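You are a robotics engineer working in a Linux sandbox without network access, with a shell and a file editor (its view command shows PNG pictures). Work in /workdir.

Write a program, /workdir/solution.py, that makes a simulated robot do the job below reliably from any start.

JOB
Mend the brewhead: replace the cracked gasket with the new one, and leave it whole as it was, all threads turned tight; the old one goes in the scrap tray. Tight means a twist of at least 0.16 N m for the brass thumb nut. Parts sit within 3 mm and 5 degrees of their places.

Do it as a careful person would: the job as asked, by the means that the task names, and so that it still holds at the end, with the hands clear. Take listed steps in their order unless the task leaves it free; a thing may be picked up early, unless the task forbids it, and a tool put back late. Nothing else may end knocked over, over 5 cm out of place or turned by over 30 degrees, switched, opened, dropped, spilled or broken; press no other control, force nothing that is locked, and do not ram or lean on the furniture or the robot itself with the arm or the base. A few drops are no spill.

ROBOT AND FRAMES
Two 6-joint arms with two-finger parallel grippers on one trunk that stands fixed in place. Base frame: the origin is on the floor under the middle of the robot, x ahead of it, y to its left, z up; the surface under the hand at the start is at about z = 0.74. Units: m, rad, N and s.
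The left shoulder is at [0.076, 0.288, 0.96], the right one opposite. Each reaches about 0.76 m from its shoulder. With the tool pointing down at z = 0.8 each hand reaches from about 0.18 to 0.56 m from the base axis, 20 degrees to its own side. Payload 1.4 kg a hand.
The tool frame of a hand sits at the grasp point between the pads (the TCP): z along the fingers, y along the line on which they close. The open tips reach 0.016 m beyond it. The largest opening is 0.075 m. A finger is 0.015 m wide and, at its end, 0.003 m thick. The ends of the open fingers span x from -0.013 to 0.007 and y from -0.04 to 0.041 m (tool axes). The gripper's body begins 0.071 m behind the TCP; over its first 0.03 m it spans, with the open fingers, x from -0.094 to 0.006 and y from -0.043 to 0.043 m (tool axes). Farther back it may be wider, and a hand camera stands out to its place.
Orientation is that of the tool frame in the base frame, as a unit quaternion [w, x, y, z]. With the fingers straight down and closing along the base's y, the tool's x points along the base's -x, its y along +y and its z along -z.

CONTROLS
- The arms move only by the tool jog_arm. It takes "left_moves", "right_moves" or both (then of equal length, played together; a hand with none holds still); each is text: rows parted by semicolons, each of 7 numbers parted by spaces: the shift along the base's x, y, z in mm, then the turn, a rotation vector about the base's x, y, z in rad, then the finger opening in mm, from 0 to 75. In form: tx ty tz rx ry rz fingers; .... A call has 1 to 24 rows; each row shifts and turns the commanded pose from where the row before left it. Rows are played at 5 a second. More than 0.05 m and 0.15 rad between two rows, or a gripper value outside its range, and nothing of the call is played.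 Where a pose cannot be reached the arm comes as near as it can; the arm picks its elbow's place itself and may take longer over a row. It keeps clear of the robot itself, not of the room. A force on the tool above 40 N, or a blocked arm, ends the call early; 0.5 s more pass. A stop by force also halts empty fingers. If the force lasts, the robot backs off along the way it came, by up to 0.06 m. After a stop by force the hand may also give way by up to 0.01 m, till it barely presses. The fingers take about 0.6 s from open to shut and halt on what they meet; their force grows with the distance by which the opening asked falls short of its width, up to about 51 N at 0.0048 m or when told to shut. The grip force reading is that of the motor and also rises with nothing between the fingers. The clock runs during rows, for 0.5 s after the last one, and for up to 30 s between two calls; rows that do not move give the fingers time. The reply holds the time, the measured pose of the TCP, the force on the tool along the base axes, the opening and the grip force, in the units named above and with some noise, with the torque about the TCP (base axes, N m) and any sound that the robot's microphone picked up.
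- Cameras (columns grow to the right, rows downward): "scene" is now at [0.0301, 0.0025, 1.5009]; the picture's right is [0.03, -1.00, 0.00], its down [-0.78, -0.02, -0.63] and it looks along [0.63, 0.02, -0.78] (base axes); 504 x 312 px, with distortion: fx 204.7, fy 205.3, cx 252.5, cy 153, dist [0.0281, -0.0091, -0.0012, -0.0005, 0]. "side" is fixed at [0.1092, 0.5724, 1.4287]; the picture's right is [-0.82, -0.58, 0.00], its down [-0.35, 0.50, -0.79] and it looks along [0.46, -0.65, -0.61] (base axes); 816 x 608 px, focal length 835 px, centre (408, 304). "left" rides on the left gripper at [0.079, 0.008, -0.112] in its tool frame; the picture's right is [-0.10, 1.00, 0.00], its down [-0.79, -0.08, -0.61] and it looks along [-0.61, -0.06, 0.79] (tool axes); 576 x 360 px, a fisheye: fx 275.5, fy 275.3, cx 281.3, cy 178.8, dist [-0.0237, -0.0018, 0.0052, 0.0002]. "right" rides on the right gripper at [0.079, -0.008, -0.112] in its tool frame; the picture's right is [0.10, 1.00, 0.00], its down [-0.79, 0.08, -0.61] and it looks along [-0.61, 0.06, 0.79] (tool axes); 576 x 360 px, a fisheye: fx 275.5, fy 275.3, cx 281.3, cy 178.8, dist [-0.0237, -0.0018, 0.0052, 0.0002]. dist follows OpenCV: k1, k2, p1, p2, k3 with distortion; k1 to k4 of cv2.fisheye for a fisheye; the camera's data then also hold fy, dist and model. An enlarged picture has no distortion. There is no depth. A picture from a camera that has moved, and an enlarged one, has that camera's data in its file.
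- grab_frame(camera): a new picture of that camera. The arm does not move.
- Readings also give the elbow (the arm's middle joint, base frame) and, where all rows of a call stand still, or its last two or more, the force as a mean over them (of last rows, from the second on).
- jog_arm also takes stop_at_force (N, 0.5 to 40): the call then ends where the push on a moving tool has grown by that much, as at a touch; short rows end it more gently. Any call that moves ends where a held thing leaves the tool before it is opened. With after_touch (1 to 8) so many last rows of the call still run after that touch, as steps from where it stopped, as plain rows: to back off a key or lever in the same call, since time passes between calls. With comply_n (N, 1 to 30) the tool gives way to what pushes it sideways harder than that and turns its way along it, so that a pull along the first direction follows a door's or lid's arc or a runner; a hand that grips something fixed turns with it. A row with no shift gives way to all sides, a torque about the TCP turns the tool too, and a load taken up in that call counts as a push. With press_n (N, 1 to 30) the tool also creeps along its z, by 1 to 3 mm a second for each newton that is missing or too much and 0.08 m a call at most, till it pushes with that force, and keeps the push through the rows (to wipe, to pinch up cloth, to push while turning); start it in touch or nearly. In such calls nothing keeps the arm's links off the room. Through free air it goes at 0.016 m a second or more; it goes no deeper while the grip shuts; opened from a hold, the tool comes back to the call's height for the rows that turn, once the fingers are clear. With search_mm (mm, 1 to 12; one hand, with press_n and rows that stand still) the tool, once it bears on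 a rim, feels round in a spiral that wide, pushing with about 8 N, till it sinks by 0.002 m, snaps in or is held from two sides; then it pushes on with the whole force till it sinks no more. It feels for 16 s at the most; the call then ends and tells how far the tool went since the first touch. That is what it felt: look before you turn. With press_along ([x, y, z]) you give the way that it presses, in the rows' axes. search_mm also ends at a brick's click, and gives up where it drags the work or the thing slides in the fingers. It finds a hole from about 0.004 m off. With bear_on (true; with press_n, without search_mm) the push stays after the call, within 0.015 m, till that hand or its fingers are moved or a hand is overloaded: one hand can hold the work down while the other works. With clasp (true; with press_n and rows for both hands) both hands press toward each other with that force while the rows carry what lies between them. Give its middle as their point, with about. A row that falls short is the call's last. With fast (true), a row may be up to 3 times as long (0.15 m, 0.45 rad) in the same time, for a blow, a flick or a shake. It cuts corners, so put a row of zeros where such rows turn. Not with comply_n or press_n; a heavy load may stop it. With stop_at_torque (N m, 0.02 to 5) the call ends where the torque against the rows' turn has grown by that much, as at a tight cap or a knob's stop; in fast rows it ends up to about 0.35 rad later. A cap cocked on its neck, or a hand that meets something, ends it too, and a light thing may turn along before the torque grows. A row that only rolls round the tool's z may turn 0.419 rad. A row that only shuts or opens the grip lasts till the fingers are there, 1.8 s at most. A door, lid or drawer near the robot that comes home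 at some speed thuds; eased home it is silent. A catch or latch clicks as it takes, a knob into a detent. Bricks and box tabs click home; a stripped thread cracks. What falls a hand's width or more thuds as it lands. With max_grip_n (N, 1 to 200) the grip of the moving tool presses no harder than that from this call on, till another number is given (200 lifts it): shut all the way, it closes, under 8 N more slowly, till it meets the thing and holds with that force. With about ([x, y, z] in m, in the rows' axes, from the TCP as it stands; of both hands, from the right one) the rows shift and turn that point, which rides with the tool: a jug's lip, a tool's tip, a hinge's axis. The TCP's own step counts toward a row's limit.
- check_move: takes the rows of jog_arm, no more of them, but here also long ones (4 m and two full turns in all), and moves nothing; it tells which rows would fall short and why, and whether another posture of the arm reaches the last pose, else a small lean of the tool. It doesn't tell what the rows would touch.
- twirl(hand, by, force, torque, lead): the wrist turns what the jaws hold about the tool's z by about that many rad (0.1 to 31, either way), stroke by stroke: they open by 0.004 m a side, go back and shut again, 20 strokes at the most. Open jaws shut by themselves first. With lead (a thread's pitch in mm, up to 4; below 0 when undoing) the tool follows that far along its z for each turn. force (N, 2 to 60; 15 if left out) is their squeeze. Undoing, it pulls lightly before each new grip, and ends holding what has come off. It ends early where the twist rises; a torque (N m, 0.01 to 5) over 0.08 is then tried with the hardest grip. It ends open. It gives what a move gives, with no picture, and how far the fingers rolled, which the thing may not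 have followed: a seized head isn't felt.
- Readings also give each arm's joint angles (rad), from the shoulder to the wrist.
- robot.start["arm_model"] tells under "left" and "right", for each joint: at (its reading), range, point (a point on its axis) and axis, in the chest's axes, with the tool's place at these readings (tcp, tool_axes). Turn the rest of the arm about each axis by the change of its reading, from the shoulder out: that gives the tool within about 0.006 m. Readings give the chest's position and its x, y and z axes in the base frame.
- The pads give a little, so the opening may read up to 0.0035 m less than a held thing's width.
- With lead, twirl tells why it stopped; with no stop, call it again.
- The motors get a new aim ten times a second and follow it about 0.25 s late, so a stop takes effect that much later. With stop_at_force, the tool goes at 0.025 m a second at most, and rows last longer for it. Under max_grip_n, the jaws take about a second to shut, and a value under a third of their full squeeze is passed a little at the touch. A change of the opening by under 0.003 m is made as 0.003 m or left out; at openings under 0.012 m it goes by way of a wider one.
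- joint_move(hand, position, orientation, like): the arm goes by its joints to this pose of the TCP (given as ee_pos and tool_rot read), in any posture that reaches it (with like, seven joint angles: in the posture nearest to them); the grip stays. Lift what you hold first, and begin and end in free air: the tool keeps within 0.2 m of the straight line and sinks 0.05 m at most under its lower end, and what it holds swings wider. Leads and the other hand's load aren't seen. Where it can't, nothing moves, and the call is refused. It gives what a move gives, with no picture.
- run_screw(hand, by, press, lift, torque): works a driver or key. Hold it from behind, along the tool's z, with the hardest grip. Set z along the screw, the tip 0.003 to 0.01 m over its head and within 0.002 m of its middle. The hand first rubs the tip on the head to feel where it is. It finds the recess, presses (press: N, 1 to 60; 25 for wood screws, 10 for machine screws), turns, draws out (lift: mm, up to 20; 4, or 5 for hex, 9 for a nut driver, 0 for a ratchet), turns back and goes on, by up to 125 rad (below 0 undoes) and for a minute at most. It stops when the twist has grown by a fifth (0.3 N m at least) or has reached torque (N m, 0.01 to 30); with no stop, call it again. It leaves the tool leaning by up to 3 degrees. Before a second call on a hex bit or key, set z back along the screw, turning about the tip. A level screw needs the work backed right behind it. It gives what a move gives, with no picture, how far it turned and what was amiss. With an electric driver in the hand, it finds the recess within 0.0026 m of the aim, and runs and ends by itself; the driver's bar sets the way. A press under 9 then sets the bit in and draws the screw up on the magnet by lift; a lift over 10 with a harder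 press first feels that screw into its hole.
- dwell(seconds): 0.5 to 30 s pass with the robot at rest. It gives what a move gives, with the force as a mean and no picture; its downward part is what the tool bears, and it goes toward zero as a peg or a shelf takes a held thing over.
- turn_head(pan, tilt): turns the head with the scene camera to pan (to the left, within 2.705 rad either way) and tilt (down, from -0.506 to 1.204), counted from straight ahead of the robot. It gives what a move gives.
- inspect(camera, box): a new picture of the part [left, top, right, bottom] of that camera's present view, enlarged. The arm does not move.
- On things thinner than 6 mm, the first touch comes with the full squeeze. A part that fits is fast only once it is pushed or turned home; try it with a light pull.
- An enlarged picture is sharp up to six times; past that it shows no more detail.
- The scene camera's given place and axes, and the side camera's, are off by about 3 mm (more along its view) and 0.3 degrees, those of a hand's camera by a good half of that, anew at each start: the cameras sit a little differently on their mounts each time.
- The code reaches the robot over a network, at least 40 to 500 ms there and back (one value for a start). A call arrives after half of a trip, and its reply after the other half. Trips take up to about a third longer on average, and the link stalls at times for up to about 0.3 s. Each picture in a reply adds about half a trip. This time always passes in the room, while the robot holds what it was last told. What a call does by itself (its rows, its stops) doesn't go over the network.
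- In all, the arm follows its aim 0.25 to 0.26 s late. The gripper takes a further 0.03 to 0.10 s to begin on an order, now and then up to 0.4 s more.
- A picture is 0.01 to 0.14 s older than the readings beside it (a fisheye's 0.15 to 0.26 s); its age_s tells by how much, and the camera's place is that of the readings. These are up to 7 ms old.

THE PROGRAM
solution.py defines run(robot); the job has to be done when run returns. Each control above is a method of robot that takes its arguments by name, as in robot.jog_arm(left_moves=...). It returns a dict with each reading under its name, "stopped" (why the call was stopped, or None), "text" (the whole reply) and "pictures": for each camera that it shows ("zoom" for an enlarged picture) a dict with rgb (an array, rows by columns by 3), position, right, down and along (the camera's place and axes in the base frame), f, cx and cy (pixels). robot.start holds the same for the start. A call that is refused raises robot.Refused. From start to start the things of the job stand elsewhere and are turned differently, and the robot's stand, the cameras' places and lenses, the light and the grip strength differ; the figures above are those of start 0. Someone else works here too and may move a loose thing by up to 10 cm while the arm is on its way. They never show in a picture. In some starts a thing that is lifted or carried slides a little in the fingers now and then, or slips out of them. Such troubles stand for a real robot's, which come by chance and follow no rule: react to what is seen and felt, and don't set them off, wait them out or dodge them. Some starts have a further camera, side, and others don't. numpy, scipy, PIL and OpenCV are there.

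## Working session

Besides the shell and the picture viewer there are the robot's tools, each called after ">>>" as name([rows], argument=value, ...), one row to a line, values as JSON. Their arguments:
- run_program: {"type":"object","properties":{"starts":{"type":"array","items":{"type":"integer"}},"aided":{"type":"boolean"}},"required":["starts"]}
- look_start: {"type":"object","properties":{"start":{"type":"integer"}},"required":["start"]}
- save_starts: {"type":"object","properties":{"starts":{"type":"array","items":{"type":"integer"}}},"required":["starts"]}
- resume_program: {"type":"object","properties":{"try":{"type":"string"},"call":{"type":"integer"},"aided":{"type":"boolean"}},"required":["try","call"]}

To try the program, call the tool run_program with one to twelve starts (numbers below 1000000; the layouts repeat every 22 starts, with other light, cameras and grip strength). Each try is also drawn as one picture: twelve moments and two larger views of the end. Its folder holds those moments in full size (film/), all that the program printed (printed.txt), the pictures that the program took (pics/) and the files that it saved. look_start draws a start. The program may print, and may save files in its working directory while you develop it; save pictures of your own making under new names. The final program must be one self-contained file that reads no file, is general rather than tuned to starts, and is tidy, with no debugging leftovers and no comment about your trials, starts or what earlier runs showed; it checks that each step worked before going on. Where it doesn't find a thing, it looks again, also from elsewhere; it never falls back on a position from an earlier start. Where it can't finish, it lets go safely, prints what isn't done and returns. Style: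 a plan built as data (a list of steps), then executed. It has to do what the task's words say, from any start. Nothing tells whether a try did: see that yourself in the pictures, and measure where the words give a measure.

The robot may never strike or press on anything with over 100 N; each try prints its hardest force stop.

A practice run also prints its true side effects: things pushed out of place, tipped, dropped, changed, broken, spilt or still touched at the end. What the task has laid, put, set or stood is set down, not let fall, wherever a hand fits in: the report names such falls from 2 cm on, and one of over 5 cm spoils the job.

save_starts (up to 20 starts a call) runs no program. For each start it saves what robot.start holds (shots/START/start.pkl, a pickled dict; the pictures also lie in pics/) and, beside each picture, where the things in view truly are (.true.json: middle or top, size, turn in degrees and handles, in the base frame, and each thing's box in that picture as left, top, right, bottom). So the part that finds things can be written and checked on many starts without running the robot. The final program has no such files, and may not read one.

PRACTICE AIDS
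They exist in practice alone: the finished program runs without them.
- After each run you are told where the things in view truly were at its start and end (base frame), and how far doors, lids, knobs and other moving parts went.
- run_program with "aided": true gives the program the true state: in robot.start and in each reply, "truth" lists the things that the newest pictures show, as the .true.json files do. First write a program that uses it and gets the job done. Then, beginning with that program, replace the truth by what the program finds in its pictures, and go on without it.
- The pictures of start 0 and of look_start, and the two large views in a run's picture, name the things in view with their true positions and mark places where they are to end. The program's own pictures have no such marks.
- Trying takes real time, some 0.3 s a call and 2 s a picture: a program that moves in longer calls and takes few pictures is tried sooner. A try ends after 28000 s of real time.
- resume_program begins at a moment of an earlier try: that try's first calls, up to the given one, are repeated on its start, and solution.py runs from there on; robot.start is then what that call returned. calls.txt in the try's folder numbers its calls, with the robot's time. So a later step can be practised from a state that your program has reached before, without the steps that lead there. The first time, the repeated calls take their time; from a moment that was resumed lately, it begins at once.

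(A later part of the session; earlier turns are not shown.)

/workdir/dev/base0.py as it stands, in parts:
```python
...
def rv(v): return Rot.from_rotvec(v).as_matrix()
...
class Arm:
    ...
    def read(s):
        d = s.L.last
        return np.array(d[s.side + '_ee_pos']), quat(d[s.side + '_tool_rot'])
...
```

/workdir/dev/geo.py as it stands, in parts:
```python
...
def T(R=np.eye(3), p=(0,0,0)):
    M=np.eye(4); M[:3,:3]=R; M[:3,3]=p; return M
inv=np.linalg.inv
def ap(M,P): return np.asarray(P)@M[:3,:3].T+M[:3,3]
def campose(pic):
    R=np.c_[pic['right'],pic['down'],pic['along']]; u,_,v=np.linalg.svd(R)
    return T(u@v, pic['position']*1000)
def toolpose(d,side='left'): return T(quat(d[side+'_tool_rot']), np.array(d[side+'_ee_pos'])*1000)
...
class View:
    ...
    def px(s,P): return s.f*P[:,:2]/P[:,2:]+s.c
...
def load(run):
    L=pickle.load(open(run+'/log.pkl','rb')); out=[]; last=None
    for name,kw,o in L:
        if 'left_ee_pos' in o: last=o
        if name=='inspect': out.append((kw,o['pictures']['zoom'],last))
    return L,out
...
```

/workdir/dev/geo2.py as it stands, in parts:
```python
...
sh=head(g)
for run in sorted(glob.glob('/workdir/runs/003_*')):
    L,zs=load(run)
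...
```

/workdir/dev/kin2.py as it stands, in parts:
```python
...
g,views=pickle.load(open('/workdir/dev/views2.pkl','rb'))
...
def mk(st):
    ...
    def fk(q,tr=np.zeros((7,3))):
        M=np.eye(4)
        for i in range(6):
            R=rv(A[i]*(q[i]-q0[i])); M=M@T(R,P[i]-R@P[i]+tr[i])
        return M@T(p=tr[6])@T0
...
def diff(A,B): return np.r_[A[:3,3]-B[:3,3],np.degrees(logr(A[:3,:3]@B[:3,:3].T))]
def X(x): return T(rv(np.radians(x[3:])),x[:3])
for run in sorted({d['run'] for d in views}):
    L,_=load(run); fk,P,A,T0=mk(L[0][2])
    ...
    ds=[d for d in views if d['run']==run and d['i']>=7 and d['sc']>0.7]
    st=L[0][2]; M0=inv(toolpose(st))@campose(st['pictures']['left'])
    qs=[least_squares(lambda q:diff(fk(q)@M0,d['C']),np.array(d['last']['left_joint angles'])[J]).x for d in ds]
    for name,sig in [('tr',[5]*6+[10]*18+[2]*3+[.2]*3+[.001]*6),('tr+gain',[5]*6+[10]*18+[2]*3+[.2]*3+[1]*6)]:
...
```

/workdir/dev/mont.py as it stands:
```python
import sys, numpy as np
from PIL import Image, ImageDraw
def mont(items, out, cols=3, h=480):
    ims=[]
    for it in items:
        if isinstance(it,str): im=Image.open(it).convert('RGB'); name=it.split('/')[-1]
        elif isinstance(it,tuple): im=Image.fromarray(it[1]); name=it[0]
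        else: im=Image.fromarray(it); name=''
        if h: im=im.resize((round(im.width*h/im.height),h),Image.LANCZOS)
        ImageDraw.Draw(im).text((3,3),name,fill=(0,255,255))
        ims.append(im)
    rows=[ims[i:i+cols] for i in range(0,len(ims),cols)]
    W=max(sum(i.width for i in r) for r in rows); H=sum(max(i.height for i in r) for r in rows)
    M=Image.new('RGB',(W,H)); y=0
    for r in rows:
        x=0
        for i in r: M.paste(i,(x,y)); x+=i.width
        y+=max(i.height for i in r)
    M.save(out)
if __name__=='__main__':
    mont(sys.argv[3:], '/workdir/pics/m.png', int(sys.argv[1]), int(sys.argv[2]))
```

```bash
cd /workdir/runs/004_start4; awk '/^target/{t=1} /^press/{t=0} {if(!(t && /^left/)) print}' notes.txt | sed 's/left t //; s/ None//; s/, 0.0,/,/' | awk '/axis 1/{c=1} /target/{c=0} {if(c) {sub(/deg.*/,"")}; print}' | cut -c1-150; cd pics; python3 /workdir/dev/mont.py 2 576 $(ls *zoom.png | head -2)
```

```text
2.6 err mm [ 1.  -0.8  2.2] deg [-0.25 -0.26  0.07] q [0.44, 0.305, 1.957, 0.522, 1.73, 0.412] F [0.3, 0.7, 1.1]
right t 7.2 err mm [-2.7 -1.9 -1.2] deg [-0.28  0.12 -0.3 ] q [0.52, 0.471, 1.885, 0.328, 0.916, -0.887] F [-1.4, -0.4, 0.3]
right t 13.5 err mm [-2.4  0.9 -1.8] deg [0.34 0.34 0.57] q [0.176, 0.066, 1.885, 1.194, 1.564, 0.166] F [-3.7, -1.1, -2.0]
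15.8 err mm [-1.9 -1.7  2.2] deg [ 0.03 -0.43 -0.08] q [0.377, 0.555, 1.438, 0.705, 1.593, 0.04] F [-2.4, -0.1, -0.4]
18.0 err mm [-0.6 -0.1  2.8] deg [-0.01 -0.53  0.03] q [0.335, 0.785, 1.216, 0.695, 1.574, 0.003] F [-3.3, 1.9, -0.8]
dwell [-0.6 -0.1  2.8]
dwell [-0.6 -0.1  2.8]
dwell [-0.6  0.   2.8]
dwell [-0.6  0.   2.8]
axis 0
25.3 err mm [-0.6  0.2  2.7] deg [-0.01 -0.53  0.03] q [0.335, 0.791, 1.21, 0.698, 1.574, 0.002] F [-2.1, 1.2, -0.5]
26.5 err mm [-0.8 -0.2  3. ] deg [-0.01 -0.53  0.03] q [0.335, 0.794, 1.201, 0.702, 1.574, 0.002] F [-2.7, -0.1, 0.0]
27.8 err mm [ 0.  -0.9  1.9] deg [ 0.01 -0.42  0.03] q [0.335, 0.805, 1.187, 0.707, 1.574, 0.002] F [-8.0, 1.9, -0.6]
29.1 err mm [-0.5 -1.1  2. ] deg [ 0.01 -0.42  0.03] q [0.335, 0.808, 1.18, 0.71, 1.574, 0.002] F [-2.2, 0.4, 0.4]
30.2 err mm [-0.6 -1.5  1.7] deg [ 0.01 -0.42  0.03] q [0.335, 0.812, 1.175, 0.712, 1.574, 0.002] F [-2.6, 1.0, -0.1]
31.5 err mm [ 0.4 -1.5  1.8] deg [ 0.01 -0.42  0.03] q [0.335, 0.812, 1.175, 0.712, 1.574, 0.002] F [-1.9, 1.2, -0.7]
32.8 err mm [ 1.4 -1.5  2.4] deg [-0.01 -0.53  0.03] q [0.335, 0.81, 1.175, 0.712, 1.574, 0.002] F [2.9, -2.1, -0.3]
34.0 err mm [-0.1  0.1 -0.9] deg [0.2  0.02 0.06] q [0.333, 0.81, 1.187, 0.71, 1.574, 0.002] F [6.6, -3.5, -0.2]
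35.1 err mm [-0.5 -0.1 -2.6] deg [ 0.26  0.24 -0.06] q [0.335, 0.81, 1.192, 0.709, 1.576, 0.002] F [2.6, -1.1, 0.3]
36.5 err mm [-0.3  0.1 -2. ] deg [ 0.26  0.24 -0.06] q [0.335, 0.806, 1.196, 0.709, 1.576, 0.002] F [2.2, -1.3, 0.4]
37.6 err mm [ 0.   0.  -2.7] deg [ 0.28  0.37 -0.05] q [0.335, 0.805, 1.203, 0.705, 1.576, 0.002] F [1.9, -1.0, -0.7]
38.9 err mm [-0.3  0.2 -2.8] deg [ 0.28  0.37 -0.05] q [0.337, 0.798, 1.213, 0.702, 1.576, 0.002] F [3.9, -0.3, 0.6]
40.1 err mm [ 0.3  1.3 -1.7] deg [ 0.26  0.24 -0.06] q [0.335, 0.792, 1.218, 0.7, 1.574, 0.002] F [6.2, -2.0, 0.1]
41.3 err mm [-1.1  0.6 -2.3] deg [ 0.28  0.37 -0.05] q [0.337, 0.794, 1.218, 0.7, 1.576, 0.002] F [-1.6, 1.3, -0.6]
42.5 err mm [-0.4  0.1 -0.2] deg [ 0.22  0.02 -0.05] q [0.335, 0.794, 1.211, 0.7, 1.576, 0.002] F [-1.8, 0.5, -0.6]
43.7 err mm [ 0.1 -0.6  1.8] deg [ 0.03 -0.31  0.03] q [0.335, 0.794, 1.204, 0.702, 1.576, 0.002] F [-2.1, 0.6, -1.2]
axis 1
44.9 err mm [ 0.1 -1.5  1.9] 
46.0 err mm [ 0.5 -1.8  1.8] 
47.3 err mm [ 0.5 -2.6  1.8] 
48.5 err mm [ 0.6 -2.3  1.7] 
49.6 err mm [ 0.7 -2.1  1.3] 
50.8 err mm [-0.2 -1.  -0.3] 
52.0 err mm [-0.2  0.1 -0.6] 
53.2 err mm [-0.3  0.1 -0.3] 
54.4 err mm [-0.4  0.6 -0.6] 
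55.5 err mm [0.2 0.1 1.3] 
56.6 err mm [0.7 1.1 1.8] 
57.8 err mm [0.5 1.6 1.8] 
59.0 err mm [0.1 1.7 1.9] 
60.1 err mm [0.5 0.7 2.3] 
61.4 err mm [0.6 0.1 2.4] 
62.5 err mm [ 0.7 -0.4  2.3] 
axis 2
63.7 err mm [ 0.9 -0.4  1.3] 
64.8 err mm [ 0.5 -0.2  0.3] 
66.0 err mm [0.1 1.  0.2] 
67.2 err mm [ 0.   0.5 -1.2] 
68.5 err mm [-0.7  0.1 -1.9] 
69.8 err mm [-0.7  0.1 -1.1] 
71.1 err mm [-0.7  0.  -0.1] 
72.3 err mm [-0.4  0.5  0.9] 
73.5 err mm [-0.2  0.1  2. ] 
74.7 err mm [ 0.  -0.3  3. ] 
75.8 err mm [0.6 0.  3.4] 
77.0 err mm [0.2 0.4 3. ] 
78.2 err mm [ 0.2 -0.4  3.7] 
79.4 err mm [0.3 0.  2.9] 
80.5 err mm [ 0.2 -1.2  2.3] 
81.7 err mm [0.4 0.  1.1] 
82.9 err mm [ 1.  -0.5  0.6] 
target
   miss [ 1.  -0.5  0.6] [-0.12 -0.13 -0.22]
   miss [ 1.1 -0.2  1.3] [-0.12 -0.13 -0.22]
   miss [-0.4  0.4 -0.5] [0.11 0.2  0.06]
   miss [-1.1  0.6 -2.1] [-0.03  0.34  0.25]
   miss [-1.2  0.4 -2.3] [-0.05  0.23  0.25]
   miss [ 0.3 -0.  -0.3] [-0.05 -0.25 -0.08]
target
   miss [ 0.8  1.2 -3.4] [ 0.1   0.41 -0.33]
   miss [-0.6 -0.2  0.6] [-0.2  -0.13  0.32]
   miss [-0.5 -0.5  4. ] [ 0.13 -0.16  0.4 ]
   miss [ 0.4 -0.1  1.4] [ 0.08 -0.29  0.03]
   miss [ 0.2 -0.5  0.7] [-0.08 -0.16 -0.24]
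   miss [0.4 0.  0.8] [ 0.01 -0.15 -0.1 ]
target
   miss [1.2 0.  3.9] [-0.11 -0.49  0.66]
   miss [-0.1 -0.1 -0. ] [-0.11 -0.15 -0.18]
   miss [-0.6 -0.5 -1.5] [ 0.3   0.26 -0.1 ]
   miss [-1.   0.6 -4.5] [ 0.07  0.64 -0.41]
   miss [-0.7 -0.5 -1.4] [ 0.02 -0.06 -0.16]
   miss [-0.4  0.6 -1.6] [-0.01 -0.06 -0.05]
target
   miss [-1.  -1.1 -2.8] [0.25 0.18 0.33]
   miss [-0.7 -0.  -2.1] [-0.04  0.1  -0.09]
   miss [-0.5  0.4 -0.4] [-0.01  0.21 -0.09]
   miss [0.1 0.4 0.6] [-0.04  0.1  -0.09]
   miss [ 0.3 -1.4  1.6] [-0.02 -0.41 -0.2 ]
   miss [0.6 0.5 3.2] [ 0.01 -0.16 -0.08]
target
   miss [0.6 0.3 1.2] [-0.4  -0.23 -0.32]
   miss [ 0.7 -0.9  0.7] [-0.24 -0.13  0.06]
   miss [-0.4  0.   0. ] [0.43 0.18 0.33]
   miss [-0.  -0.3 -0.5] [ 0.33 -0.03  0.19]
   miss [-1.4  0.5 -3.8] [ 0.18  0.32 -0.09]
   miss [-0.7  0.2 -1.6] [0.15 0.21 0.03]
press
127.4 err mm [ 0.1 -1.8 -1.6] deg [ 0.47  0.44 -0.03] q [0.063, 0.354, 1.861, 0.552, 1.6, 0.056] F [5.1, -0.3, 0.0]
128.9 err mm [ 1.7 -1.   3.3] deg [ 0.23 -0.26  0.04] q [0.059, 0.511, 2.0, 0.241, 1.597, 0.056] F [0.0, -0.6, 1.2]
130.2 err mm [ 1.1 -0.8  3.2] deg [ 0.2  -0.26  0.16] q [0.058, 0.518, 2.005, 0.23, 1.597, 0.056] F [-2.1, 0.0, 1.6]
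131.4 err mm [ 0.4 -1.1  3. ] deg [ 0.23 -0.26  0.04] q [0.059, 0.525, 2.011, 0.218, 1.597, 0.056] F [-0.3, -0.4, 1.0]
132.6 err mm [ 1.3 -0.9  3.1] deg [ 0.2  -0.26  0.16] q [0.059, 0.534, 2.012, 0.209, 1.597, 0.056] F [-0.1, -1.2, 0.5]
133.8 err mm [ 0.9 -1.   2.9] deg [ 0.2  -0.26  0.16] q [0.058, 0.543, 2.014, 0.199, 1.597, 0.054] F [0.3, -0.6, 0.2]
135.0 err mm [ 1.5 -1.3  2.7] deg [ 0.2  -0.26  0.16] q [0.059, 0.552, 2.016, 0.187, 1.597, 0.056] F [-2.9, 0.8, 1.6]
136.2 err mm [ 1.4 -1.   2.9] deg [ 0.23 -0.26  0.04] q [0.059, 0.559, 2.016, 0.18, 1.597, 0.056] F [-0.5, -1.2, 0.5]
137.4 err mm [ 2.  -1.4  2.7] deg [ 0.23 -0.26  0.04] q [0.059, 0.569, 2.018, 0.166, 1.597, 0.056] F [-0.8, -0.5, 1.7]
138.6 err mm [ 1.7 -1.   3. ] deg [ 0.23 -0.15  0.04] q [0.059, 0.576, 2.021, 0.157, 1.597, 0.056] F [-1.0, 0.5, 0.8]
139.8 err mm [ 0.5 -0.9  3.3] deg [ 0.23 -0.15  0.04] q [0.059, 0.581, 2.026, 0.148, 1.597, 0.056] F [-0.1, 0.5, 1.3]
140.9 err mm [ 1.  -1.   2.9] deg [ 0.23 -0.15  0.04] q [0.059, 0.592, 2.028, 0.136, 1.597, 0.056] F [-0.1, -0.3, 3.1]
142.1 err mm [ 1.1 -1.   5.9] deg [ 0.23 -0.26  0.04] q [0.059, 0.592, 2.028, 0.134, 1.597, 0.056] F [-0.7, -0.5, 3.6]
143.3 err mm [ 1.  -0.9  8.6] deg [ 0.23 -0.26  0.04] q [0.059, 0.592, 2.028, 0.134, 1.597, 0.054] F [-1.5, 0.5, 5.7]
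144.4 err mm [ 1.  -0.9 11.4] deg [ 0.23 -0.26  0.04] q [0.059, 0.592, 2.028, 0.133, 1.597, 0.054] F [-3.4, 1.3, 8.2]
145.7 err mm [ 1.1 -1.  14. ] deg [ 0.23 -0.26  0.04] q [0.059, 0.593, 2.028, 0.133, 1.597, 0.054] F [-2.9, 0.7, 9.1]
146.8 err mm [ 1.2 -1.  11.3] deg [ 0.23 -0.26  0.04] q [0.059, 0.592, 2.028, 0.133, 1.597, 0.054] F [-2.8, 1.0, 9.2]
147.9 err mm [ 1.2 -1.1  8.5] deg [ 0.23 -0.26  0.04] q [0.059, 0.592, 2.028, 0.134, 1.597, 0.056] F [-1.2, -1.0, 7.2]
149.1 err mm [ 1.2 -1.   5.7] deg [ 0.23 -0.26  0.04] q [0.059, 0.592, 2.028, 0.134, 1.597, 0.054] F [-1.0, 0.2, 4.6]
150.3 err mm [ 1.2 -1.   3. ] deg [ 0.23 -0.26  0.04] q [0.059, 0.59, 2.028, 0.136, 1.597, 0.054] F [1.2, -0.2, 3.1]
151.5 err mm [ 1.2 -0.7  0.2] deg [ 0.09 -0.26  0.13] q [0.058, 0.59, 2.028, 0.136, 1.595, 0.054] F [0.4, -0.6, 0.6]
152.7 err mm [-0.2 -0.5 -1.7] deg [ 0.2  -0.01  0.16] q [0.058, 0.586, 2.028, 0.145, 1.595, 0.054] F [0.7, -0.1, -1.2]
153.9 err mm [-0.9 -0.2 -2.3] deg [0.22 0.1  0.04] q [0.056, 0.578, 2.028, 0.155, 1.595, 0.052] F [1.1, -0.8, -1.4]
155.1 err mm [-1.5 -0.2 -2.9] deg [0.2  0.21 0.16] q [0.056, 0.571, 2.026, 0.164, 1.595, 0.052] F [-2.7, 0.3, 0.6]
```

View /workdir/pics/m.png

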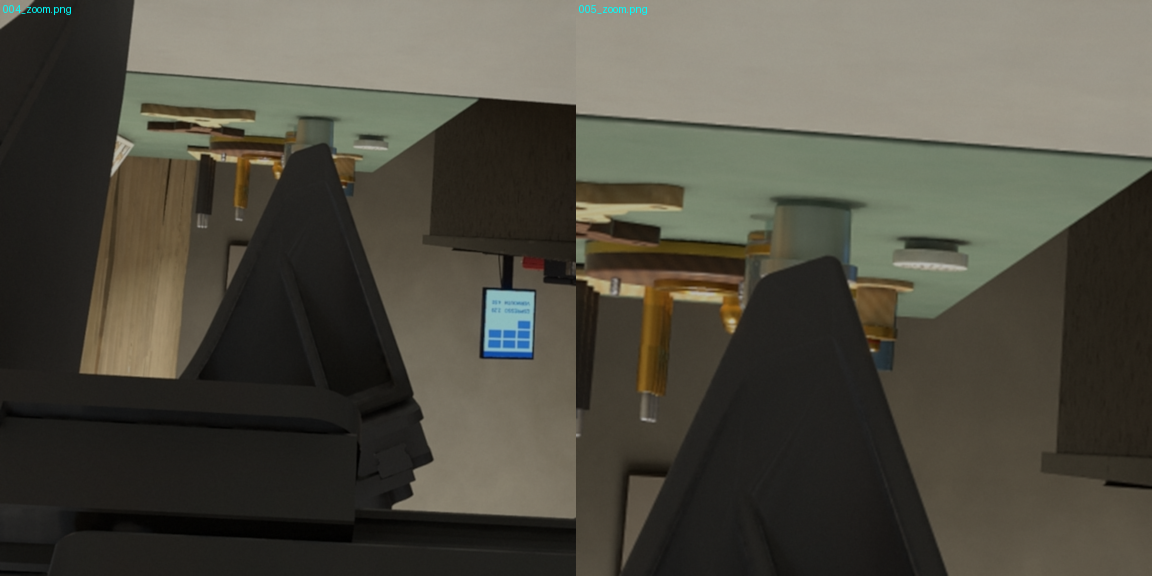

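```bash
cd /workdir/dev && cat > lag.py <<'EOF'
src=open('kin2.py').read(); exec(src[:src.index("for run in sorted")])
import glob
for run in sorted(glob.glob('/workdir/runs/00[34]_*')):
    L,zs=load(run); fk,P,A,T0=mk(L[0][2]); aim=toolpose(L[0][2]); qp=None; rows=[]
    for name,kw,o in L[1:]:
        if name=='jog_arm' and 'left_moves' in kw:
            for r in kw['left_moves'].split(';'):
                x=np.array(r.split(),float); aim=T(rv(x[3:6])@aim[:3,:3],aim[:3,3]+x[:3])
            q0=np.array(o['left_joint angles'])[J]
            q=least_squares(lambda q:diff(fk(q),toolpose(o)),q0).x; qa=least_squares(lambda q:diff(fk(q),aim),q0).x
            if qp is not None and aim[2,3]>762: rows.append(np.r_[q-qp,qa-q])
            qp=q
    r=np.array(rows)*1000
    print(run[-10:],' | '.join('%4.1f(%3.1f) %4.1f(%3.1f)'%(np.median(r[r[:,j]>2,6+j]),np.std(r[r[:,j]>2,6+j]),np.median(r[r[:,j]<-2,6+j]),np.std(r[r[:,j]<-2,6+j])) for j in range(6)))
print()
for run in sorted(glob.glob('/workdir/runs/003_*')):
    L,zs=load(run); st=L[0][2]; M0=inv(toolpose(st))@campose(st['pictures']['left']); rays=[]
    for kw,pic,last in zs[2:5]:
        v=View(pic); w=last['left_width']*1000; g=v.im[...,0]
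        for sg in (-1,1):
            c=v.px(ap(inv(M0),[[6.5,sg*(w/2+1),15.5]]))[0].astype(int); r=28
            win=g[c[1]-r:c[1]+r,c[0]-r:c[0]+r]; thr=(np.percentile(win,3)+np.median(win[:10]))/2
            ys,xs=np.nonzero(win<thr); k=ys<ys.min()+5
            rays.append((sg*w/2,sg,(np.array([xs[k].mean(),ys.min()-.5])+c-r-v.c)/v.f))
    def res(x): return np.concatenate([(lambda Q:Q[:2]/Q[2])(ap(inv(M0),[x[0],y+sg*x[3]+x[1],x[2]]))-n for y,sg,n in rays])*150
    r=least_squares(res,[6,0,15,1]); print(r.x.round(2),r.fun.std().round(2),[round(a[0]*2,1) for a in rays[1::2]], M0[:3,3].round(1))
EOF
python3 lag.py
```

```text
003_start0 -0.2(1.5) -5.1(1.7) |  8.7(5.0) -5.7(5.6) | -0.8(11.8) -16.5(9.2) | 13.0(4.7) -4.5(10.3) |  0.1(1.7) -4.6(5.2) | -0.8(1.4) -9.8(2.7)
003_start1  2.1(1.6) -3.6(1.3) | 11.3(6.0) -2.7(2.0) |  1.6(4.8) -13.7(11.3) |  7.9(9.2) -2.8(6.3) |  2.7(3.0) -5.3(4.9) |  4.6(1.2) -7.9(3.4)
003_start2  1.4(2.3) -3.3(2.0) | 10.3(6.7) -2.8(5.4) | -0.9(9.9) -15.5(14.2) | 12.0(8.6) -0.3(6.1) |  3.0(2.3) -3.1(2.5) |  1.4(2.7) -8.7(2.9)
003_start4  1.3(2.4) -4.9(1.3) |  7.2(6.7) -2.5(4.8) | -1.6(8.1) -5.8(12.5) |  6.4(9.5) -5.1(8.4) |  3.6(2.1) -5.5(4.6) |  0.2(3.6) -9.8(2.4)
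003_start5  1.9(2.5) -2.4(2.3) |  8.0(6.7) -6.3(4.9) |  4.9(5.5) -11.0(10.6) |  8.8(7.4) -2.3(3.9) |  4.8(3.1) -1.8(3.5) |  1.9(2.8) -3.7(2.8)
003_start8  2.6(1.0) -1.3(2.6) | 13.5(6.7) -3.7(3.2) | -1.3(7.0) -17.2(13.1) |  6.4(8.5)  2.8(7.9) |  2.7(2.4) -5.0(3.5) |  3.1(2.4) -7.3(2.4)
004_start4 -0.2(2.4) -4.3(2.6) |  6.0(5.1) -5.5(3.4) |  2.5(5.5) -2.8(6.9) |  1.6(5.3) -2.7(5.2) |  1.5(4.7) -5.4(2.1) |  2.3(2.8) -3.5(2.9)

[ 4.53  0.61 16.24  1.55] 0.06 [75.1, 52.2, 28.1] [  77.8    8.1 -112.1]
[ 4.14 -0.43 15.12  1.69] 0.04 [75.0, 52.1, 27.9] [  77.7    8.3 -112.3]
[ 5.31  2.16 13.79  1.63] 0.09 [75.0, 52.0, 28.0] [  77.9    8.3 -111.9]
[ 6.01 -0.86 14.6   1.75] 0.03 [75.1, 52.0, 27.9] [  77.8    8.  -112.2]
[ 4.8   1.82 14.36  1.54] 0.05 [74.9, 51.8, 28.1] [  77.7    8.5 -112.1]
[ 3.79 -0.25 16.43  1.72] 0.03 [75.0, 51.9, 27.9] [  77.9    8.4 -112.4]
```

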